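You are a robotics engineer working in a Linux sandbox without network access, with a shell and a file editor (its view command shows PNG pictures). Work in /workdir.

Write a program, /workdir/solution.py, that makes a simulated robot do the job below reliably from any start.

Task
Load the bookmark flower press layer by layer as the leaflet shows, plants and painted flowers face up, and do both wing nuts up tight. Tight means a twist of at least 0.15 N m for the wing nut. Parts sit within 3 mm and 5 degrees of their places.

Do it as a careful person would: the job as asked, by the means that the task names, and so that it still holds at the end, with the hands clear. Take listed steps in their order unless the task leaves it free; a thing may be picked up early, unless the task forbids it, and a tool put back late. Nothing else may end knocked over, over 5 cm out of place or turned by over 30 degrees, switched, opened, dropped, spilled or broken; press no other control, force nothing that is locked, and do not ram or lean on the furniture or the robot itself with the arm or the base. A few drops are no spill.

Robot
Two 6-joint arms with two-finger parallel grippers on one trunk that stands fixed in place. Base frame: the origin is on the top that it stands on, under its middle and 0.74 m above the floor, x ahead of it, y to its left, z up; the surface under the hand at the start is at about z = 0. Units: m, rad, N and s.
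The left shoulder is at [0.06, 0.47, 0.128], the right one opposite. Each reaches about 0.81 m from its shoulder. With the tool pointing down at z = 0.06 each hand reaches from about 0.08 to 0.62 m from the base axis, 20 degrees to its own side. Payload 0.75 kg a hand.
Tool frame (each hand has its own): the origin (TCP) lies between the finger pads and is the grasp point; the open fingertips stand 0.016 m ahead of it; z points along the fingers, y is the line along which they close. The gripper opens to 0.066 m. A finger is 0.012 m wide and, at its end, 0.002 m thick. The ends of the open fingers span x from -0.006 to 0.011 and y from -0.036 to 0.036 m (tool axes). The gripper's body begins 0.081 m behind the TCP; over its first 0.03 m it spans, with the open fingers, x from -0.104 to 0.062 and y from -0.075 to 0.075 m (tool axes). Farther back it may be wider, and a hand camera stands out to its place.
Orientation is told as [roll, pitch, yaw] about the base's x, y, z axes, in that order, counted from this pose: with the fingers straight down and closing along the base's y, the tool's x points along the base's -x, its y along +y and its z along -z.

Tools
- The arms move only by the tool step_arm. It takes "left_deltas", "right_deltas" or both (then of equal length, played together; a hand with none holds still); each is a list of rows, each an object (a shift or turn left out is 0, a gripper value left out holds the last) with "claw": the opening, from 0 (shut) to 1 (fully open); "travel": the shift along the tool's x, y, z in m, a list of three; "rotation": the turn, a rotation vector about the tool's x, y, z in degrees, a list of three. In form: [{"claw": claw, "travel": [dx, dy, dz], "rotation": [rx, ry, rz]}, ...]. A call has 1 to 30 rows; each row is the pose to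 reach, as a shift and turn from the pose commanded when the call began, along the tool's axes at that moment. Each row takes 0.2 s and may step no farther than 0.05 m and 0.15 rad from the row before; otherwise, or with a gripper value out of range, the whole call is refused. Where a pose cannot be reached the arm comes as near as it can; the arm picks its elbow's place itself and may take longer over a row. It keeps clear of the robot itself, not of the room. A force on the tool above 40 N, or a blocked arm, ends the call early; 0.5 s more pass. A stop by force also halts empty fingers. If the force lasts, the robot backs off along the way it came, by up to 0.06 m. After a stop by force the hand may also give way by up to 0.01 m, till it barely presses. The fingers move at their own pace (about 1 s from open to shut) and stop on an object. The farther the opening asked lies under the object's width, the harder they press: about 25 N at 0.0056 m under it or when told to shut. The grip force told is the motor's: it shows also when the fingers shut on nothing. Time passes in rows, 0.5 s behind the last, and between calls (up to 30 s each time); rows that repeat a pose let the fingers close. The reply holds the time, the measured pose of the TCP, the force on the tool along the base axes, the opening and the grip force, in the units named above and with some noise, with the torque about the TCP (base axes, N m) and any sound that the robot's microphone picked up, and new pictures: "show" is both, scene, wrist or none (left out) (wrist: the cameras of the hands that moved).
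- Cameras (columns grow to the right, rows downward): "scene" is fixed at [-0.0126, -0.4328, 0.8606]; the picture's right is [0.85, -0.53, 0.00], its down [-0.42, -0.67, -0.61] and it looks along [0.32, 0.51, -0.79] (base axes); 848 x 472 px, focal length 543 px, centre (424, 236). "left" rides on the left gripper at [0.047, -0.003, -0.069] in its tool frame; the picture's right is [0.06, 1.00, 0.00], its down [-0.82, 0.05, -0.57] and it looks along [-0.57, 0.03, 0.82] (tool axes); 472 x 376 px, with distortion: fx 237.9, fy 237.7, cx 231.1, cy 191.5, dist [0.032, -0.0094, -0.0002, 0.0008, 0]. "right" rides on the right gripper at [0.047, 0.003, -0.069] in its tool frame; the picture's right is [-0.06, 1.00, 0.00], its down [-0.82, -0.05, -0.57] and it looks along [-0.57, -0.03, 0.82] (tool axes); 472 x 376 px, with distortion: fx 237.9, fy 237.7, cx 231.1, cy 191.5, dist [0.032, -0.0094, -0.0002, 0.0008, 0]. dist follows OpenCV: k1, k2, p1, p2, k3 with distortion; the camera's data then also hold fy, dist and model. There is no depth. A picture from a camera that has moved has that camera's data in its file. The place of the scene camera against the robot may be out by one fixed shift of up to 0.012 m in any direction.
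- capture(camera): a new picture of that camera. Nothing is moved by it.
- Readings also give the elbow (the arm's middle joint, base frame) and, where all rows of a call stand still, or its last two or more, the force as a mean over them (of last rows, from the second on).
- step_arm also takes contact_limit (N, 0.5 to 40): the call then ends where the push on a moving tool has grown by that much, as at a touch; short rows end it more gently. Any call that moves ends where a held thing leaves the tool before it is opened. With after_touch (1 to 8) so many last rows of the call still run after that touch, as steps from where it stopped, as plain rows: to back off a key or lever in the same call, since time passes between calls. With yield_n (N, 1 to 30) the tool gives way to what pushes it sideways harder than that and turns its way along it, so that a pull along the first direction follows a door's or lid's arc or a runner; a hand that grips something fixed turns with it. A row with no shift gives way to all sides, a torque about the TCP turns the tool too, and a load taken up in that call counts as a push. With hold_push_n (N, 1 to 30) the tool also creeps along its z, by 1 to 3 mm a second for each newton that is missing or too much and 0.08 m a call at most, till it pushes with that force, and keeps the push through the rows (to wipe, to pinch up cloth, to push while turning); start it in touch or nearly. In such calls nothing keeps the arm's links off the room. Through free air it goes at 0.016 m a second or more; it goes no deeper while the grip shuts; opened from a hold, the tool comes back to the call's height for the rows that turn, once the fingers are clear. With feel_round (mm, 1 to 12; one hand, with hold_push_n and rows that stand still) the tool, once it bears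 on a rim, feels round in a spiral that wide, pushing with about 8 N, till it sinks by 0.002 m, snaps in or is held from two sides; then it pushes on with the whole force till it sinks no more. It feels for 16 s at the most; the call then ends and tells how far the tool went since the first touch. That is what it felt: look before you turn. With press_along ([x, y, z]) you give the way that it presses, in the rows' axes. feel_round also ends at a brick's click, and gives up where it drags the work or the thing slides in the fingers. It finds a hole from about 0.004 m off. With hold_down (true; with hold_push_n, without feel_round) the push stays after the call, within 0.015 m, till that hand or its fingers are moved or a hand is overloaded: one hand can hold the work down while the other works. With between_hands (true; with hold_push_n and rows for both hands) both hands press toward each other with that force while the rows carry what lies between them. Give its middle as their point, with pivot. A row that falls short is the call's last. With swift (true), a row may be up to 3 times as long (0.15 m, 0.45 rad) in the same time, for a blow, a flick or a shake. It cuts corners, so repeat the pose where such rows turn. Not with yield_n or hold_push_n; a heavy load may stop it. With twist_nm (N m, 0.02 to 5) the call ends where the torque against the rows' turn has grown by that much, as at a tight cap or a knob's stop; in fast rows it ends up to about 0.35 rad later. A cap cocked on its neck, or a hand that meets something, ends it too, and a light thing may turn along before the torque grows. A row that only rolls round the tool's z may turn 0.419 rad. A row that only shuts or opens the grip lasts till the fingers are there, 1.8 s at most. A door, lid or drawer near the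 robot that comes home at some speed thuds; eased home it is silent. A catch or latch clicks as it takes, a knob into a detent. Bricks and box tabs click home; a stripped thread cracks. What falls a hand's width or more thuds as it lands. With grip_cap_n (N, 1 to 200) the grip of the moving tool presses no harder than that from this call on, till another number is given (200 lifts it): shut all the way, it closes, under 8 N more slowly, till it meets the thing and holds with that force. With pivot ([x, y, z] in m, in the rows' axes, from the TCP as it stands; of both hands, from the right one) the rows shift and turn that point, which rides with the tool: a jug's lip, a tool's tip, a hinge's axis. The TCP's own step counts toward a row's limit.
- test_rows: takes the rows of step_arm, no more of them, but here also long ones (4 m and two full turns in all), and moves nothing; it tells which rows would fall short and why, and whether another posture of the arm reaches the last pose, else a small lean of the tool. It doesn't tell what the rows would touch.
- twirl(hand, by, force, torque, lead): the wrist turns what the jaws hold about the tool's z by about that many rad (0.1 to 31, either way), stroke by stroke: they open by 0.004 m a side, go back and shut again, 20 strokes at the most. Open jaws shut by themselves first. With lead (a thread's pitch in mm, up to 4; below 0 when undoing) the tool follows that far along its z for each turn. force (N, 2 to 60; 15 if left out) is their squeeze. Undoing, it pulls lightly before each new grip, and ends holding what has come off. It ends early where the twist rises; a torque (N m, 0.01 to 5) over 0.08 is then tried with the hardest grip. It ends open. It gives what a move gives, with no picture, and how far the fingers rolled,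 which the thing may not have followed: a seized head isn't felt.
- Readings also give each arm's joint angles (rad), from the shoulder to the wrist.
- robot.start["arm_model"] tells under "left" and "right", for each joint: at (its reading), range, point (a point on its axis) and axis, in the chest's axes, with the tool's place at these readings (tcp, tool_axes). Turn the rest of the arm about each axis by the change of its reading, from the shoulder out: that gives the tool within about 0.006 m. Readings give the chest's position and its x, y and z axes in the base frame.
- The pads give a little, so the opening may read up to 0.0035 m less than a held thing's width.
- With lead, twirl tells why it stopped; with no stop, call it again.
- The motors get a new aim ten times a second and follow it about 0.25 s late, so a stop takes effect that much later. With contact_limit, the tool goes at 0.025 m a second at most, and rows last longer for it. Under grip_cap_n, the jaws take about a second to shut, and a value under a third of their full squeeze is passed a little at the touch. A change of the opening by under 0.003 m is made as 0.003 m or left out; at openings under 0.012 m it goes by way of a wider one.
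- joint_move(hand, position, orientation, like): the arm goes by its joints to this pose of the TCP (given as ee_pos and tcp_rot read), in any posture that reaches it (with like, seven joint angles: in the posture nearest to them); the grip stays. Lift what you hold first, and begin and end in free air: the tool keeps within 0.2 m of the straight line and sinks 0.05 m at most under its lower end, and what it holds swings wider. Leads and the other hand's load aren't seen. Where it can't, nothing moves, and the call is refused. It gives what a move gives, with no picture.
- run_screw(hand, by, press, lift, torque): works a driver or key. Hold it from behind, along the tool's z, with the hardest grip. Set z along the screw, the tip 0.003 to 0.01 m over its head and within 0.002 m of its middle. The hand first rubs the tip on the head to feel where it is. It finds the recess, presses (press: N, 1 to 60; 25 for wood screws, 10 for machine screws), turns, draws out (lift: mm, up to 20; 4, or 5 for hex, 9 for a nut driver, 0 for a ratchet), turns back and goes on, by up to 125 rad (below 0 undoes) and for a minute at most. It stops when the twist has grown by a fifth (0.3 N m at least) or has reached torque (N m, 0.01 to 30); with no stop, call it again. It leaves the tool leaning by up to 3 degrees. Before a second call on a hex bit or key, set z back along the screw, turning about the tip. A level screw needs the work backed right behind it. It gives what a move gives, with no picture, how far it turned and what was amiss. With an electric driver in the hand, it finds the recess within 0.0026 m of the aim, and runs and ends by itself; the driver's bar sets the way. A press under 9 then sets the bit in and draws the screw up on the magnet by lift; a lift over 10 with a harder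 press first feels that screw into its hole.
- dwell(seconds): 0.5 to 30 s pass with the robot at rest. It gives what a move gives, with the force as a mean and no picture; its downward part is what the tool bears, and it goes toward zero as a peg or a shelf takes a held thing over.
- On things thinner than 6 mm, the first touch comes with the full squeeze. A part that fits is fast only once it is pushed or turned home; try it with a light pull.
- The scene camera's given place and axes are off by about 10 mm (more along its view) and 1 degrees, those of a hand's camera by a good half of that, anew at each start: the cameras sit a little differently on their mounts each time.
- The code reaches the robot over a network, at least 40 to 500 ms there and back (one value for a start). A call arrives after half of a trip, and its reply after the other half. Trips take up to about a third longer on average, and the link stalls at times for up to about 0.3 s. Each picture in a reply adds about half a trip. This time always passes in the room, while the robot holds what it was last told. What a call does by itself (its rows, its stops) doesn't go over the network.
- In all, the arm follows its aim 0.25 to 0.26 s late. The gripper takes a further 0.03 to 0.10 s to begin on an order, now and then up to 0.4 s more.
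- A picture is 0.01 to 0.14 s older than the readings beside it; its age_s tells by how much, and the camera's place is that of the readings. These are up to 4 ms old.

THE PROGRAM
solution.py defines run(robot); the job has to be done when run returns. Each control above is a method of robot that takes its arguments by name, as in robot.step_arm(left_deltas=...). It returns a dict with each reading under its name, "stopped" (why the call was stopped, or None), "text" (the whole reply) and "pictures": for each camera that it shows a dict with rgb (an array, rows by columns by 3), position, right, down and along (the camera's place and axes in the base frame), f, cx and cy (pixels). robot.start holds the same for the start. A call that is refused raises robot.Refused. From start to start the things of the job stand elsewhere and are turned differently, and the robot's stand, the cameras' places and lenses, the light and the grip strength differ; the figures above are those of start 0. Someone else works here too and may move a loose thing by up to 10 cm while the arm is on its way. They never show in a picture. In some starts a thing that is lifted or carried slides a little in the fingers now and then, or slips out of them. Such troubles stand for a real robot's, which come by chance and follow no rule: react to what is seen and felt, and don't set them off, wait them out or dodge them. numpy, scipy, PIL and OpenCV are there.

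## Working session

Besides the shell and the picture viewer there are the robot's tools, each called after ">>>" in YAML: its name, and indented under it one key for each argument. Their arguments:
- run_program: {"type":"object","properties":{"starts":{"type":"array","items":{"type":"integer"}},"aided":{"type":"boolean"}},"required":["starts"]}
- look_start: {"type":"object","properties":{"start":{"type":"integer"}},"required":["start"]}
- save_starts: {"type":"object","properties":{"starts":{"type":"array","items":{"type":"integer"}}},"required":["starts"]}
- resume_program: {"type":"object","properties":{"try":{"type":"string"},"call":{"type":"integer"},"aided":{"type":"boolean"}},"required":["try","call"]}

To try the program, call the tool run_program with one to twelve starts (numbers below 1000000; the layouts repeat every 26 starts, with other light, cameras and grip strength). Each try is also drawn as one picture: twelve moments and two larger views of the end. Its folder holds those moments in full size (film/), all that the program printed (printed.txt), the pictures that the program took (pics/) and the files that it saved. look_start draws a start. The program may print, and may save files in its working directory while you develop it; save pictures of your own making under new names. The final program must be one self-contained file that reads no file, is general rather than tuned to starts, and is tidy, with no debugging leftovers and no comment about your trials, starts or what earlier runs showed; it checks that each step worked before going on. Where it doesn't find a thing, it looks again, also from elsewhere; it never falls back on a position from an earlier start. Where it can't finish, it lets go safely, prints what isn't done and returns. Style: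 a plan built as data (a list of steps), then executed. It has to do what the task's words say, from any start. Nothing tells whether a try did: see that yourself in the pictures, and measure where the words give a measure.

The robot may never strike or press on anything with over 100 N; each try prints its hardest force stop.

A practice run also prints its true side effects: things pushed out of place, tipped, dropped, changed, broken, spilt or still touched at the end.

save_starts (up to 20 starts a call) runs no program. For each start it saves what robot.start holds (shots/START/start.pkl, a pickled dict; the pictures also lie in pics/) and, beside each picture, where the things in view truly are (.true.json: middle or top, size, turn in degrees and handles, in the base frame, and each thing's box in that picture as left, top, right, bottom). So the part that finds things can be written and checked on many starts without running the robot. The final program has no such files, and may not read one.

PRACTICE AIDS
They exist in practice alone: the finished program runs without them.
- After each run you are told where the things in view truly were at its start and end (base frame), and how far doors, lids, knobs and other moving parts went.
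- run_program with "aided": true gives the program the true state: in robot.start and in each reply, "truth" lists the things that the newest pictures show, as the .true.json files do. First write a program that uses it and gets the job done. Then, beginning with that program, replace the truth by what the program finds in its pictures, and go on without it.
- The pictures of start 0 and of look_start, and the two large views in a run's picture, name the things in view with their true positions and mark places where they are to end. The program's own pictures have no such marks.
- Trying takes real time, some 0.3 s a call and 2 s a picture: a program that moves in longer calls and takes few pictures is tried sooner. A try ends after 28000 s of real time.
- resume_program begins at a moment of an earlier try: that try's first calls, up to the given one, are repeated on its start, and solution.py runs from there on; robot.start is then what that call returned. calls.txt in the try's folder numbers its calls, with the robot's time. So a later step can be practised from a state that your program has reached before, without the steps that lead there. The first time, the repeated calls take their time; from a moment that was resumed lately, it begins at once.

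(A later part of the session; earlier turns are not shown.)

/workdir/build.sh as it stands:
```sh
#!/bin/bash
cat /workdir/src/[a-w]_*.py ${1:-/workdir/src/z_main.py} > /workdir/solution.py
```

>>> run_program:
  starts: [130,156,160,163,167,170,172,174,178,179,180,181]

```text
start 130: the program ran to its end; ended at 1138 s after 519 calls; force stops 0; side effects: none; picture: runs/035_start130/film.png
truly, at the start (base frame, m): corrugated card middle [0.275, 0.29, 0.019], turned -90.0 degrees; pansy sheet middle [0.37, -0.22, 0.019], turned -90.0 degrees; pink blotter middle [0.465, 0.29, 0.019], turned -90.0 degrees; corrugated card middle [0.465, -0.22, 0.019], turned -90.0 degrees; fern sheet middle [0.37, 0.29, 0.019], turned -90.0 degrees; pink blotter middle [0.275, -0.22, 0.019], turned -90.0 degrees; painted top board middle [0.47, 0.035, 0.014], turned -90.0 degrees; washer middle [0.26, 0.06, 0.018], turned -90.0 degrees; washer middle [0.26, 0.01, 0.018], turned -90.0 degrees; wing nut middle [0.28, 0.118, 0.015], turned -43.0 degrees; wing nut middle [0.139, -0.1, 0.007], turned -124.0 degrees; press base middle [0.36, 0.035, 0.038], turned -90.0 degrees; blue project board middle [0.375, 0.035, 0.009], turned -90.0 degrees; leaflet middle [0.635, 0.035, 0.133], turned -90.0 degrees
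truly, at the end (base frame, m): corrugated card middle [0.359, 0.035, 0.025], turned -90.0 degrees; pansy sheet middle [0.358, 0.035, 0.029], turned -90.0 degrees; pink blotter middle [0.358, 0.035, 0.045], turned -90.0 degrees; corrugated card middle [0.359, 0.034, 0.037], turned -90.0 degrees; fern sheet middle [0.358, 0.035, 0.041], turned -90.0 degrees; painted top board middle [0.36, 0.036, 0.053], turned -90.0 degrees; washer middle [0.359, 0.119, 0.059], turned -135.0 degrees; washer middle [0.359, -0.047, 0.059], turned -45.0 degrees; wing nut middle [0.359, -0.048, 0.069], turned 103.0 degrees; wing nut middle [0.358, 0.118, 0.069], turned 176.0 degrees; pink t-shirt middle [0.311, -0.507, 0.032], its own corners (two of the hem, then the upper outer ends) [[0.21, -0.534, 0.002], [0.298, -0.548, 0.001], [0.384, -0.579, 0.003], [0.273, -0.413, 0.001]], the middle of its top edge [0.407, -0.473, 0.009], 23% lying open; coloured pencil middle [0.631, 0.511, 0.09], turned -160.0 degrees; coloured pencil middle [0.663, 0.497, 0.084], turned -70.0 degrees; coloured pencil middle [0.647, 0.541, 0.073], turned 110.0 degrees; press base middle [0.359, 0.035, 0.038], turned -90.0 degrees; pencil pot middle [0.655, 0.52, 0.05], turned -90.0 degrees
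Trouble with the card: the left arm stopped: stopped in row 5 (left hand): the held thing left the tool; the commanded pose is now the measured one.
Trouble with the blotter: the left arm stopped: stopped in row 6 (left hand): the held thing left the tool; the commanded pose is now the measured one.
The right wing nut is tight with 0.47 N m.
The left wing nut is tight with 0.49 N m.
The press is loaded and both wing nuts are tight.

start 156: the program ran to its end; ended at 1225 s after 494 calls; force stops 0; side effects: none; picture: runs/035_start156/film.png
truly, at the start (base frame, m): corrugated card middle [0.275, 0.29, 0.019], turned -90.0 degrees; pansy sheet middle [0.37, -0.22, 0.019], turned -90.0 degrees; pink blotter middle [0.465, 0.29, 0.019], turned -90.0 degrees; corrugated card middle [0.465, -0.22, 0.019], turned -90.0 degrees; fern sheet middle [0.37, 0.29, 0.019], turned -90.0 degrees; pink blotter middle [0.275, -0.22, 0.019], turned -90.0 degrees; painted top board middle [0.47, 0.035, 0.014], turned -90.0 degrees; washer middle [0.26, 0.06, 0.018], turned -90.0 degrees; washer middle [0.26, 0.01, 0.018], turned -90.0 degrees; wing nut middle [0.28, 0.118, 0.015], turned -43.0 degrees; wing nut middle [0.139, -0.1, 0.007], turned -124.0 degrees; press base middle [0.36, 0.035, 0.038], turned -90.0 degrees; blue project board middle [0.375, 0.035, 0.009], turned -90.0 degrees; leaflet middle [0.635, 0.035, 0.133], turned -90.0 degrees; coloured pencil middle [0.631, 0.511, 0.09], turned -160.0 degrees; coloured pencil middle [0.663, 0.497, 0.084], turned -70.0 degrees
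truly, at the end (base frame, m): corrugated card middle [0.361, 0.036, 0.025], turned -92.0 degrees; pansy sheet middle [0.361, 0.036, 0.029], turned -93.0 degrees; pink blotter middle [0.361, 0.036, 0.033], turned -92.0 degrees; corrugated card middle [0.36, 0.034, 0.037], turned -92.0 degrees; fern sheet middle [0.36, 0.034, 0.041], turned -92.0 degrees; painted top board middle [0.361, 0.034, 0.053], turned -92.0 degrees; washer middle [0.364, 0.118, 0.059], turned -139.0 degrees; washer middle [0.357, -0.048, 0.059], turned -46.0 degrees; wing nut middle [0.356, -0.048, 0.069], turned -32.0 degrees; wing nut middle [0.363, 0.118, 0.069], turned -146.0 degrees; pink t-shirt middle [0.311, -0.507, 0.032], its own corners (two of the hem, then the upper outer ends) [[0.209, -0.534, 0.002], [0.298, -0.549, 0.001], [0.384, -0.579, 0.003], [0.273, -0.414, 0.001]], the middle of its top edge [0.407, -0.473, 0.009], 23% lying open; coloured pencil middle [0.631, 0.511, 0.09], turned -160.0 degrees; coloured pencil middle [0.663, 0.497, 0.084], turned -70.0 degrees; coloured pencil middle [0.648, 0.54, 0.073], turned 110.0 degrees; press base middle [0.36, 0.035, 0.038], turned -92.0 degrees; pencil pot middle [0.655, 0.52, 0.05], turned -90.0 degrees
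Trouble with the pansy sheet: the right arm stopped: stopped in row 6 (right hand): the held thing left the tool; the commanded pose is now the measured one.
The right wing nut is tight with 0.51 N m.
The left wing nut is tight with 0.46 N m.
The press is loaded and both wing nuts are tight.

start 160: the program ran to its end; ended at 996 s after 501 calls; force stops 0; side effects: none; picture: runs/035_start160/film.png
truly, at the start (base frame, m): corrugated card middle [0.275, 0.24, 0.019], turned -90.0 degrees; pansy sheet middle [0.37, -0.27, 0.019], turned -90.0 degrees; pink blotter middle [0.465, 0.24, 0.019], turned -90.0 degrees; corrugated card middle [0.465, -0.27, 0.019], turned -90.0 degrees; fern sheet middle [0.37, 0.24, 0.019], turned -90.0 degrees; pink blotter middle [0.275, -0.27, 0.019], turned -90.0 degrees; painted top board middle [0.47, -0.015, 0.014], turned -90.0 degrees; washer middle [0.26, 0.01, 0.018], turned -90.0 degrees; washer middle [0.26, -0.04, 0.018], turned -90.0 degrees; wing nut middle [0.2, 0.102, 0.007], turned -43.0 degrees; wing nut middle [0.212, -0.144, 0.007], turned 115.0 degrees; press base middle [0.36, -0.015, 0.038], turned -90.0 degrees; blue project board middle [0.375, -0.015, 0.009], turned -90.0 degrees; leaflet middle [0.637, -0.012, 0.133], turned -90.0 degrees
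truly, at the end (base frame, m): corrugated card middle [0.364, -0.013, 0.025], turned -90.0 degrees; pansy sheet middle [0.365, -0.013, 0.029], turned -90.0 degrees; corrugated card middle [0.365, -0.013, 0.037], turned -90.0 degrees; fern sheet middle [0.365, -0.013, 0.041], turned -90.0 degrees; pink blotter middle [0.365, -0.013, 0.033], turned -90.0 degrees; painted top board middle [0.366, -0.013, 0.053], turned -90.0 degrees; washer middle [0.366, 0.069, 0.059], turned -135.0 degrees; washer middle [0.365, -0.097, 0.059], turned -74.0 degrees; wing nut middle [0.366, 0.069, 0.069], turned -8.0 degrees; wing nut middle [0.365, -0.097, 0.069], turned -72.0 degrees; pink t-shirt middle [0.311, -0.557, 0.032], its own corners (two of the hem, then the upper outer ends) [[0.209, -0.584, 0.002], [0.298, -0.599, 0.001], [0.384, -0.629, 0.003], [0.273, -0.464, 0.001]], the middle of its top edge [0.407, -0.523, 0.009], 23% lying open; coloured pencil middle [0.631, 0.461, 0.09], turned -160.0 degrees; coloured pencil middle [0.663, 0.447, 0.084], turned -70.0 degrees; coloured pencil middle [0.648, 0.49, 0.073], turned 110.0 degrees; press base middle [0.365, -0.014, 0.038], turned -90.0 degrees; pencil pot middle [0.655, 0.47, 0.05], turned -90.0 degrees
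The right wing nut is tight with 0.42 N m.
Trouble with the wing nut: the left arm stopped: stopped in row 6 (left hand): the held thing left the tool; the commanded pose is now the measured one.
The left wing nut is tight with 0.44 N m.
The press is loaded and both wing nuts are tight.

start 163: the program ran to its end; ended at 1011 s after 479 calls; force stops 0; side effects: none; picture: runs/035_start163/film.png
truly, at the start (base frame, m): corrugated card middle [0.275, 0.24, 0.019], turned -90.0 degrees; pansy sheet middle [0.37, -0.27, 0.019], turned -90.0 degrees; pink blotter middle [0.465, 0.24, 0.019], turned -90.0 degrees; corrugated card middle [0.465, -0.27, 0.019], turned -90.0 degrees; fern sheet middle [0.37, 0.24, 0.019], turned -90.0 degrees; pink blotter middle [0.275, -0.27, 0.019], turned -90.0 degrees; painted top board middle [0.443, 0.013, 0.014], turned 88.0 degrees; washer middle [0.26, 0.01, 0.018], turned -90.0 degrees; washer middle [0.26, -0.04, 0.018], turned -90.0 degrees; wing nut middle [0.225, 0.075, 0.015], turned 16.0 degrees; wing nut middle [0.249, -0.144, 0.015], turned -153.0 degrees; press base middle [0.36, -0.015, 0.038], turned -90.0 degrees; blue project board middle [0.375, -0.015, 0.009], turned -90.0 degrees; leaflet middle [0.635, -0.015, 0.133], turned -90.0 degrees; coloured pencil middle [0.631, 0.461, 0.09], turned -160.0 degrees; coloured pencil middle [0.663, 0.447, 0.084], turned -70.0 degrees
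truly, at the end (base frame, m): corrugated card middle [0.358, -0.012, 0.025], turned -91.0 degrees; pansy sheet middle [0.359, -0.012, 0.029], turned -91.0 degrees; pink blotter middle [0.359, -0.013, 0.033], turned -91.0 degrees; painted top board middle [0.359, -0.013, 0.053], turned 90.0 degrees; washer middle [0.36, 0.07, 0.059], turned -142.0 degrees; washer middle [0.358, -0.096, 0.059], turned -30.0 degrees; wing nut middle [0.36, 0.07, 0.069], turned 31.0 degrees; wing nut middle [0.357, -0.096, 0.069], turned -60.0 degrees; pink t-shirt middle [0.311, -0.557, 0.032], its own corners (two of the hem, then the upper outer ends) [[0.21, -0.584, 0.002], [0.298, -0.598, 0.001], [0.384, -0.629, 0.003], [0.273, -0.463, 0.001]], the middle of its top edge [0.407, -0.523, 0.009], 23% lying open; press base middle [0.358, -0.013, 0.038], turned -91.0 degrees; pencil pot middle [0.655, 0.47, 0.05], turned -90.0 degrees; blue project board middle [0.375, -0.015, 0.009], turned -90.0 degrees
The right wing nut is tight with 0.52 N m.
Trouble with the wing nut: the wing nut has tipped in the fingers.
The left wing nut is tight with 0.49 N m.
The press is loaded and both wing nuts are tight.

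start 167: the program ran to its end; ended at 1163 s after 453 calls; force stops 0; side effects: none; picture: runs/035_start167/film.png
truly, at the start (base frame, m): corrugated card middle [0.275, 0.24, 0.019], turned -90.0 degrees; pansy sheet middle [0.37, -0.27, 0.019], turned -90.0 degrees; pink blotter middle [0.465, 0.24, 0.019], turned -90.0 degrees; corrugated card middle [0.465, -0.27, 0.019], turned -90.0 degrees; fern sheet middle [0.37, 0.24, 0.019], turned -90.0 degrees; pink blotter middle [0.275, -0.27, 0.019], turned -90.0 degrees; painted top board middle [0.47, -0.015, 0.014], turned -90.0 degrees; washer middle [0.26, 0.01, 0.018], turned -90.0 degrees; washer middle [0.26, -0.04, 0.018], turned -90.0 degrees; wing nut middle [0.201, 0.046, 0.007], turned -88.0 degrees; wing nut middle [0.217, -0.217, 0.015], turned -62.0 degrees; press base middle [0.36, -0.015, 0.038], turned -90.0 degrees; blue project board middle [0.375, -0.015, 0.009], turned -90.0 degrees; leaflet middle [0.635, -0.015, 0.133], turned -90.0 degrees
truly, at the end (base frame, m): corrugated card middle [0.364, -0.016, 0.025], turned -91.0 degrees; pansy sheet middle [0.364, -0.017, 0.029], turned -91.0 degrees; corrugated card middle [0.363, -0.016, 0.037], turned -90.0 degrees; fern sheet middle [0.364, -0.017, 0.041], turned -91.0 degrees; pink blotter middle [0.363, -0.017, 0.033], turned -91.0 degrees; painted top board middle [0.363, -0.017, 0.053], turned -90.0 degrees; washer middle [0.364, 0.066, 0.059], turned -135.0 degrees; wing nut middle [0.364, 0.066, 0.069], turned -1.0 degrees; wing nut middle [0.362, -0.1, 0.069], turned -23.0 degrees; pink t-shirt middle [0.311, -0.557, 0.032], its own corners (two of the hem, then the upper outer ends) [[0.21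, -0.584, 0.002], [0.298, -0.598, 0.001], [0.384, -0.629, 0.003], [0.273, -0.463, 0.001]], the middle of its top edge [0.407, -0.523, 0.009], 23% lying open; coloured pencil middle [0.631, 0.461, 0.09], turned -160.0 degrees; coloured pencil middle [0.663, 0.447, 0.084], turned -70.0 degrees; coloured pencil middle [0.647, 0.491, 0.073], turned 110.0 degrees; press base middle [0.363, -0.017, 0.038], turned -91.0 degrees; pencil pot middle [0.655, 0.47, 0.05], turned -90.0 degrees; blue project board middle [0.375, -0.015, 0.009], turned -90.0 degrees
Trouble with the wing nut: the wing nut has tipped in the fingers.
The right wing nut is tight with 0.39 N m.
The left wing nut is tight with 0.50 N m.
The press is loaded and both wing nuts are tight.

start 170: the program ran to its end; ended at 1023 s after 507 calls; force stops 0; side effects: none; picture: runs/035_start170/film.png
truly, at the start (base frame, m): corrugated card middle [0.275, 0.34, 0.019], turned -90.0 degrees; pansy sheet middle [0.37, -0.17, 0.019], turned -90.0 degrees; pink blotter middle [0.465, 0.34, 0.019], turned -90.0 degrees; corrugated card middle [0.465, -0.17, 0.019], turned -90.0 degrees; fern sheet middle [0.37, 0.34, 0.019], turned -90.0 degrees; pink blotter middle [0.275, -0.17, 0.019], turned -90.0 degrees; painted top board middle [0.47, 0.085, 0.014], turned -90.0 degrees; washer middle [0.26, 0.11, 0.018], turned -90.0 degrees; washer middle [0.26, 0.06, 0.018], turned -90.0 degrees; wing nut middle [0.217, 0.101, 0.015], turned -177.0 degrees; wing nut middle [0.229, -0.044, 0.015], turned -118.0 degrees; pink t-shirt middle [0.311, -0.457, 0.032], its own corners (two of the hem, then the upper outer ends) [[0.209, -0.484, 0.002], [0.298, -0.499, 0.001], [0.384, -0.529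, 0.003], [0.273, -0.364, 0.001]], the middle of its top edge [0.407, -0.423, 0.009], 23% lying open; coloured pencil middle [0.631, 0.561, 0.09], turned -160.0 degrees; coloured pencil middle [0.663, 0.547, 0.084], turned -70.0 degrees; coloured pencil middle [0.648, 0.59, 0.073], turned 110.0 degrees; pencil pot middle [0.655, 0.57, 0.05], turned -90.0 degrees
truly, at the end (base frame, m): corrugated card middle [0.363, 0.085, 0.025], turned -91.0 degrees; pansy sheet middle [0.362, 0.085, 0.029], turned -91.0 degrees; pink blotter middle [0.362, 0.085, 0.033], turned -91.0 degrees; corrugated card middle [0.363, 0.086, 0.037], turned -91.0 degrees; fern sheet middle [0.362, 0.085, 0.041], turned -91.0 degrees; painted top board middle [0.361, 0.087, 0.053], turned -91.0 degrees; washer middle [0.363, 0.17, 0.059], turned -136.0 degrees; washer middle [0.361, 0.003, 0.059], turned -47.0 degrees; wing nut middle [0.361, 0.003, 0.069], turned 136.0 degrees; wing nut middle [0.363, 0.169, 0.069], turned 180.0 degrees; pink t-shirt middle [0.311, -0.457, 0.032], its own corners (two of the hem, then the upper outer ends) [[0.209, -0.484, 0.002], [0.298, -0.499, 0.001], [0.384, -0.529, 0.003], [0.273, -0.364, 0.001]], the middle of its top edge [0.407, -0.423, 0.009], 23% lying open; coloured pencil middle [0.631, 0.561, 0.09], turned -160.0 degrees; coloured pencil middle [0.663, 0.547, 0.084], turned -70.0 degrees; coloured pencil middle [0.648, 0.59, 0.073], turned 110.0 degrees; press base middle [0.362, 0.086, 0.038], turned -91.0 degrees; pencil pot middle [0.655, 0.57, 0.05], turned -90.0 degrees
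The right wing nut is tight with 0.54 N m.
The left wing nut is tight with 0.41 N m.
The press is loaded and both wing nuts are tight.

start 172: the program ran to its end; ended at 976 s after 477 calls; force stops 0; side effects: none; picture: runs/035_start172/film.png
truly, at the start (base frame, m): corrugated card middle [0.275, 0.24, 0.019], turned -90.0 degrees; pansy sheet middle [0.37, -0.27, 0.019], turned -90.0 degrees; pink blotter middle [0.465, 0.24, 0.019], turned -90.0 degrees; corrugated card middle [0.465, -0.27, 0.019], turned -90.0 degrees; fern sheet middle [0.37, 0.24, 0.019], turned -90.0 degrees; pink blotter middle [0.275, -0.27, 0.019], turned -90.0 degrees; painted top board middle [0.47, -0.015, 0.014], turned -90.0 degrees; washer middle [0.26, 0.01, 0.018], turned -90.0 degrees; washer middle [0.26, -0.04, 0.018], turned -90.0 degrees; wing nut middle [0.198, 0.073, 0.007], turned -123.0 degrees; wing nut middle [0.309, -0.145, 0.015], turned -169.0 degrees; press base middle [0.36, -0.015, 0.038], turned -90.0 degrees; blue project board middle [0.375, -0.015, 0.009], turned -90.0 degrees; leaflet middle [0.635, -0.015, 0.133], turned -90.0 degrees; coloured pencil middle [0.631, 0.461, 0.09], turned -160.0 degrees; coloured pencil middle [0.663, 0.447, 0.084], turned -70.0 degrees
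truly, at the end (base frame, m): corrugated card middle [0.359, -0.012, 0.025], turned -91.0 degrees; pansy sheet middle [0.359, -0.013, 0.029], turned -91.0 degrees; pink blotter middle [0.36, -0.013, 0.045], turned -91.0 degrees; corrugated card middle [0.36, -0.011, 0.037], turned -91.0 degrees; fern sheet middle [0.36, -0.013, 0.041], turned -91.0 degrees; pink blotter middle [0.36, -0.011, 0.033], turned -91.0 degrees; painted top board middle [0.36, -0.012, 0.053], turned -91.0 degrees; washer middle [0.362, 0.072, 0.059], turned -136.0 degrees; washer middle [0.359, -0.094, 0.059], turned -49.0 degrees; wing nut middle [0.361, 0.071, 0.069], turned -30.0 degrees; wing nut middle [0.358, -0.095, 0.069], turned 103.0 degrees; pink t-shirt middle [0.311, -0.557, 0.032], its own corners (two of the hem, then the upper outer ends) [[0.209, -0.584, 0.002], [0.298, -0.599, 0.001], [0.384, -0.629, 0.003], [0.273, -0.464, 0.001]], the middle of its top edge [0.407, -0.523, 0.009], 23% lying open; coloured pencil middle [0.631, 0.461, 0.09], turned -160.0 degrees; coloured pencil middle [0.663, 0.447, 0.084], turned -70.0 degrees; press base middle [0.36, -0.012, 0.038], turned -91.0 degrees; blue project board middle [0.375, -0.015, 0.009], turned -90.0 degrees
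The right wing nut is tight with 0.54 N m.
The left wing nut is tight with 0.45 N m.
The press is loaded and both wing nuts are tight.

start 174: the program ran to its end; ended at 1068 s after 403 calls; force stops 0; side effects: none; picture: runs/035_start174/film.png
truly, at the start (base frame, m): corrugated card middle [0.275, 0.24, 0.019], turned -90.0 degrees; pansy sheet middle [0.37, -0.27, 0.019], turned -90.0 degrees; pink blotter middle [0.465, 0.24, 0.019], turned -90.0 degrees; corrugated card middle [0.465, -0.27, 0.019], turned -90.0 degrees; fern sheet middle [0.37, 0.24, 0.019], turned -90.0 degrees; pink blotter middle [0.275, -0.27, 0.019], turned -90.0 degrees; painted top board middle [0.47, -0.015, 0.014], turned -90.0 degrees; washer middle [0.26, 0.01, 0.018], turned -90.0 degrees; washer middle [0.26, -0.04, 0.018], turned -90.0 degrees; wing nut middle [0.294, 0.049, 0.015], turned 175.0 degrees; wing nut middle [0.195, -0.079, 0.007], turned 10.0 degrees; press base middle [0.36, -0.015, 0.038], turned -90.0 degrees; blue project board middle [0.375, -0.015, 0.009], turned -90.0 degrees; leaflet middle [0.635, -0.015, 0.133], turned -90.0 degrees
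truly, at the end (base frame, m): corrugated card middle [0.36, -0.014, 0.025], turned -90.0 degrees; pansy sheet middle [0.359, -0.015, 0.029], turned -90.0 degrees; pink blotter middle [0.359, -0.015, 0.044], turned -90.0 degrees; corrugated card middle [0.359, -0.015, 0.037], turned -90.0 degrees; fern sheet middle [0.36, -0.015, 0.041], turned -90.0 degrees; pink blotter middle [0.359, -0.014, 0.033], turned -90.0 degrees; painted top board middle [0.359, -0.014, 0.052], turned -90.0 degrees; washer middle [0.359, 0.068, 0.059], turned -135.0 degrees; washer middle [0.36, -0.097, 0.059], turned -45.0 degrees; wing nut middle [0.259, -0.046, 0.018], turned 174.0 degrees; wing nut middle [0.195, -0.079, 0.007], turned 10.0 degrees; pink t-shirt middle [0.311, -0.557, 0.032], its own corners (two of the hem, then the upper outer ends) [[0.21, -0.584, 0.002], [0.298, -0.598, 0.001], [0.384, -0.629, 0.003], [0.273, -0.463, 0.001]], the middle of its top edge [0.407, -0.523, 0.009], 23% lying open; press base middle [0.36, -0.015, 0.038], turned -90.0 degrees; pencil pot middle [0.655, 0.47, 0.05], turned -90.0 degrees; blue project board middle [0.375, -0.015, 0.009], turned -90.0 degrees
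Trouble with the blotter: the blotter does not lie in its place.
Trouble with the wing nut: the fingers did not close on the part.
Trouble with the wing nut: the fingers did not close on the part.
Trouble with the wing nut: the fingers did not close on the part.
Trouble with the wing nut: the fingers did not close on the part.
Trouble with the wing nut: the fingers did not close on the part.
Trouble with the wing nut: the fingers did not close on the part.
Trouble with the wing nut: the fingers did not close on the part.
Trouble with the wing nut: the fingers did not close on the part.
Trouble with the wing nut: the fingers did not close on the part.
Trouble with the wing nut: the fingers did not close on the part.
Stopped: the wing nut did not go into its place. Not done:
- fasten the wing nut on the right bolt
- fasten the wing nut on the left bolt

start 178: the program ran to its end; ended at 1910 s after 622 calls; force stops 1, the hardest at 70 N; side effects: none; picture: runs/035_start178/film.png
truly, at the start (base frame, m): corrugated card middle [0.275, 0.34, 0.019], turned -90.0 degrees; pansy sheet middle [0.37, -0.17, 0.019], turned -90.0 degrees; pink blotter middle [0.465, 0.34, 0.019], turned -90.0 degrees; corrugated card middle [0.465, -0.17, 0.019], turned -90.0 degrees; fern sheet middle [0.37, 0.34, 0.019], turned -90.0 degrees; pink blotter middle [0.275, -0.17, 0.019], turned -90.0 degrees; painted top board middle [0.479, 0.126, 0.014], turned 82.0 degrees; washer middle [0.26, 0.11, 0.018], turned -90.0 degrees; washer middle [0.26, 0.06, 0.018], turned -90.0 degrees; wing nut middle [0.273, 0.162, 0.015], turned 149.0 degrees; wing nut middle [0.26, -0.039, 0.015], turned 165.0 degrees; press base middle [0.36, 0.085, 0.038], turned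 -90.0 degrees; blue project board middle [0.375, 0.085, 0.009], turned -90.0 degrees; leaflet middle [0.635, 0.085, 0.133], turned -90.0 degrees; coloured pencil middle [0.631, 0.561, 0.09], turned -160.0 degrees
truly, at the end (base frame, m): corrugated card middle [0.181, 0.176, 0.023], turned 167.0 degrees; pansy sheet middle [0.181, 0.176, 0.027], turned 167.0 degrees; pink blotter middle [0.18, 0.177, 0.031], turned 166.0 degrees; corrugated card middle [0.18, 0.178, 0.035], turned 167.0 degrees; fern sheet middle [0.18, 0.177, 0.039], turned 167.0 degrees; pink blotter middle [0.18, 0.178, 0.043], turned 167.0 degrees; painted top board middle [0.179, 0.178, 0.051], turned -13.0 degrees; washer middle [0.26, 0.158, 0.062], turned 96.0 degrees; washer middle [0.099, 0.197, 0.053], turned -150.0 degrees; wing nut middle [0.259, 0.158, 0.077], turned 169.0 degrees; wing nut middle [0.098, 0.196, 0.062], turned 62.0 degrees; pink t-shirt middle [0.311, -0.457, 0.032], its own corners (two of the hem, then the upper outer ends) [[0.209, -0.484, 0.002], [0.298, -0.499, 0.001], [0.384, -0.529, 0.003], [0.273, -0.364, 0.001]], the middle of its top edge [0.407, -0.423, 0.009], 23% lying open; press base middle [0.181, 0.177, 0.036], turned 167.0 degrees; coloured pencil middle [0.631, 0.561, 0.09], turned -160.0 degrees; coloured pencil middle [0.663, 0.547, 0.084], turned -70.0 degrees; coloured pencil middle [0.648, 0.59, 0.073], turned 110.0 degrees
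The right wing nut is tight with 0.40 N m.
Trouble with the wing nut: the wing nut has tipped in the fingers.
Trouble with the wing nut: the left arm stopped: stopped in row 11 (left hand): the force on the tool passed its limit at 70 N (the readings are from after the stop); the commanded pose is now the measured one.
Trouble with the wing nut: the left arm stopped: stopped in row 9 (left hand): the held thing left the tool; the commanded pose is now the measured one.
Trouble with the wing nut: no press is to be seen.
Trouble with the wing nut: no press is to be seen.
Trouble with the wing nut: no press is to be seen.
Trouble with the wing nut: no press is to be seen.
Trouble with the wing nut: no press is to be seen.
Trouble with the wing nut: no press is to be seen.
Trouble with the wing nut: no press is to be seen.
Stopped: the wing nut did not go into its place. Not done:
- fasten the wing nut on the left bolt

start 179: the program ran to its end; ended at 1547 s after 572 calls; force stops 0; side effects: none; picture: runs/035_start179/film.png
truly, at the start (base frame, m): corrugated card middle [0.275, 0.24, 0.019], turned -90.0 degrees; pansy sheet middle [0.37, -0.27, 0.019], turned -90.0 degrees; pink blotter middle [0.465, 0.24, 0.019], turned -90.0 degrees; corrugated card middle [0.465, -0.27, 0.019], turned -90.0 degrees; fern sheet middle [0.37, 0.24, 0.019], turned -90.0 degrees; pink blotter middle [0.275, -0.27, 0.019], turned -90.0 degrees; painted top board middle [0.47, -0.015, 0.014], turned -90.0 degrees; washer middle [0.26, 0.01, 0.018], turned -90.0 degrees; washer middle [0.26, -0.04, 0.018], turned -90.0 degrees; wing nut middle [0.207, 0.09, 0.007], turned -174.0 degrees; wing nut middle [0.293, -0.076, 0.015], turned -91.0 degrees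; press base middle [0.36, -0.015, 0.038], turned -90.0 degrees; blue project board middle [0.375, -0.015, 0.009], turned -90.0 degrees; leaflet middle [0.635, -0.015, 0.133], turned -90.0 degrees; coloured pencil middle [0.631, 0.461, 0.09], turned -160.0 degrees; coloured pencil middle [0.663, 0.447, 0.084], turned -70.0 degrees
truly, at the end (base frame, m): corrugated card middle [0.36, -0.014, 0.025], turned -93.0 degrees; pansy sheet middle [0.361, -0.015, 0.029], turned -93.0 degrees; corrugated card middle [0.361, -0.014, 0.037], turned -92.0 degrees; fern sheet middle [0.361, -0.014, 0.041], turned -93.0 degrees; pink blotter middle [0.361, -0.014, 0.033], turned -93.0 degrees; painted top board middle [0.36, -0.015, 0.053], turned -92.0 degrees; washer middle [0.364, 0.069, 0.059], turned -141.0 degrees; washer middle [0.357, -0.097, 0.059], turned -47.0 degrees; wing nut middle [0.364, 0.069, 0.069], turned 174.0 degrees; wing nut middle [0.356, -0.097, 0.069], turned 148.0 degrees; pink t-shirt middle [0.311, -0.557, 0.032], its own corners (two of the hem, then the upper outer ends) [[0.209, -0.584, 0.002], [0.298, -0.599, 0.001], [0.384, -0.629, 0.003], [0.273, -0.464, 0.001]], the middle of its top edge [0.407, -0.523, 0.009], 23% lying open; coloured pencil middle [0.631, 0.461, 0.09], turned -160.0 degrees; coloured pencil middle [0.663, 0.447, 0.084], turned -70.0 degrees; coloured pencil middle [0.648, 0.49, 0.073], turned 110.0 degrees; press base middle [0.36, -0.014, 0.038], turned -93.0 degrees; pencil pot middle [0.655, 0.47, 0.05], turned -90.0 degrees
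The right wing nut is tight with 0.53 N m.
Trouble with the wing nut: the part has slipped out of the fingers.
Trouble with the wing nut: the part has slipped out of the fingers.
Trouble with the wing nut: the part has slipped out of the fingers.
Trouble with the wing nut: the part has slipped out of the fingers.
Trouble with the wing nut: the part has slipped out of the fingers.
Trouble with the wing nut: the part has slipped out of the fingers.
Trouble with the wing nut: the part has slipped out of the fingers.
The left wing nut is tight with 0.47 N m.
The press is loaded and both wing nuts are tight.

start 180: the program ran to its end; ended at 942 s after 470 calls; force stops 0; side effects: none; picture: runs/035_start180/film.png
truly, at the start (base frame, m): corrugated card middle [0.275, 0.24, 0.019], turned -90.0 degrees; pansy sheet middle [0.37, -0.27, 0.019], turned -90.0 degrees; pink blotter middle [0.465, 0.24, 0.019], turned -90.0 degrees; corrugated card middle [0.465, -0.27, 0.019], turned -90.0 degrees; fern sheet middle [0.37, 0.24, 0.019], turned -90.0 degrees; pink blotter middle [0.275, -0.27, 0.019], turned -90.0 degrees; painted top board middle [0.47, -0.015, 0.014], turned -90.0 degrees; washer middle [0.26, 0.01, 0.018], turned -90.0 degrees; washer middle [0.26, -0.04, 0.018], turned -90.0 degrees; wing nut middle [0.208, 0.087, 0.007], turned 46.0 degrees; wing nut middle [0.264, -0.138, 0.015], turned -132.0 degrees; press base middle [0.36, -0.015, 0.038], turned -90.0 degrees; blue project board middle [0.375, -0.015, 0.009], turned -90.0 degrees; leaflet middle [0.635, -0.015, 0.133], turned -90.0 degrees; coloured pencil middle [0.631, 0.461, 0.09], turned -160.0 degrees; coloured pencil middle [0.663, 0.447, 0.084], turned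 -70.0 degrees
truly, at the end (base frame, m): corrugated card middle [0.361, -0.011, 0.025], turned -90.0 degrees; pansy sheet middle [0.362, -0.012, 0.029], turned -90.0 degrees; corrugated card middle [0.363, -0.013, 0.037], turned -91.0 degrees; fern sheet middle [0.362, -0.013, 0.041], turned -91.0 degrees; pink blotter middle [0.362, -0.012, 0.033], turned -90.0 degrees; painted top board middle [0.363, -0.013, 0.053], turned -91.0 degrees; washer middle [0.363, 0.07, 0.059], turned -136.0 degrees; washer middle [0.361, -0.096, 0.059], turned -46.0 degrees; wing nut middle [0.363, 0.07, 0.069], turned 154.0 degrees; wing nut middle [0.361, -0.096, 0.069], turned 143.0 degrees; pink t-shirt middle [0.311, -0.557, 0.032], its own corners (two of the hem, then the upper outer ends) [[0.21, -0.584, 0.002], [0.298, -0.598, 0.001], [0.384, -0.629, 0.003], [0.273, -0.463, 0.001]], the middle of its top edge [0.407, -0.523, 0.009], 23% lying open; coloured pencil middle [0.631, 0.461, 0.09], turned -160.0 degrees; coloured pencil middle [0.663, 0.447, 0.084], turned -70.0 degrees; press base middle [0.362, -0.013, 0.038], turned -91.0 degrees; pencil pot middle [0.655, 0.47, 0.05], turned -90.0 degrees; blue project board middle [0.375, -0.015, 0.009], turned -90.0 degrees
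The right wing nut is tight with 0.52 N m.
The left wing nut is tight with 0.45 N m.
The press is loaded and both wing nuts are tight.

start 181: the program ran to its end; ended at 1026 s after 497 calls; force stops 0; side effects: none; picture: runs/035_start181/film.png
truly, at the start (base frame, m): corrugated card middle [0.275, 0.24, 0.019], turned -90.0 degrees; pansy sheet middle [0.37, -0.27, 0.019], turned -90.0 degrees; pink blotter middle [0.465, 0.24, 0.019], turned -90.0 degrees; corrugated card middle [0.465, -0.27, 0.019], turned -90.0 degrees; fern sheet middle [0.37, 0.24, 0.019], turned -90.0 degrees; pink blotter middle [0.275, -0.27, 0.019], turned -90.0 degrees; painted top board middle [0.47, -0.015, 0.014], turned -90.0 degrees; washer middle [0.26, 0.01, 0.018], turned -90.0 degrees; washer middle [0.26, -0.04, 0.018], turned -90.0 degrees; wing nut middle [0.301, 0.07, 0.015], turned 83.0 degrees; wing nut middle [0.199, -0.156, 0.007], turned -85.0 degrees; press base middle [0.36, -0.015, 0.038], turned -90.0 degrees; blue project board middle [0.375, -0.015, 0.009], turned -90.0 degrees; leaflet middle [0.635, -0.015, 0.133], turned -90.0 degrees
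truly, at the end (base frame, m): corrugated card middle [0.366, -0.011, 0.025], turned -94.0 degrees; pansy sheet middle [0.366, -0.011, 0.029], turned -94.0 degrees; corrugated card middle [0.365, -0.012, 0.037], turned -94.0 degrees; fern sheet middle [0.365, -0.011, 0.041], turned -94.0 degrees; pink blotter middle [0.366, -0.012, 0.033], turned -94.0 degrees; painted top board middle [0.366, -0.012, 0.053], turned -94.0 degrees; washer middle [0.371, 0.071, 0.059], turned -144.0 degrees; washer middle [0.36, -0.095, 0.059], turned -48.0 degrees; wing nut middle [0.36, -0.094, 0.069], turned -33.0 degrees; wing nut middle [0.37, 0.071, 0.069], turned 161.0 degrees; pink t-shirt middle [0.311, -0.557, 0.032], its own corners (two of the hem, then the upper outer ends) [[0.21, -0.584, 0.002], [0.298, -0.598, 0.001], [0.384, -0.629, 0.003], [0.273, -0.463, 0.001]], the middle of its top edge [0.407, -0.523, 0.009], 23% lying open; press base middle [0.365, -0.011, 0.038], turned -94.0 degrees; pencil pot middle [0.655, 0.47, 0.05], turned -90.0 degrees; blue project board middle [0.375, -0.015, 0.009], turned -90.0 degrees
Trouble with the wing nut: the wing nut has tipped in the fingers.
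The right wing nut is tight with 0.48 N m.
The left wing nut is tight with 0.45 N m.
The press is loaded and both wing nuts are tight.
```

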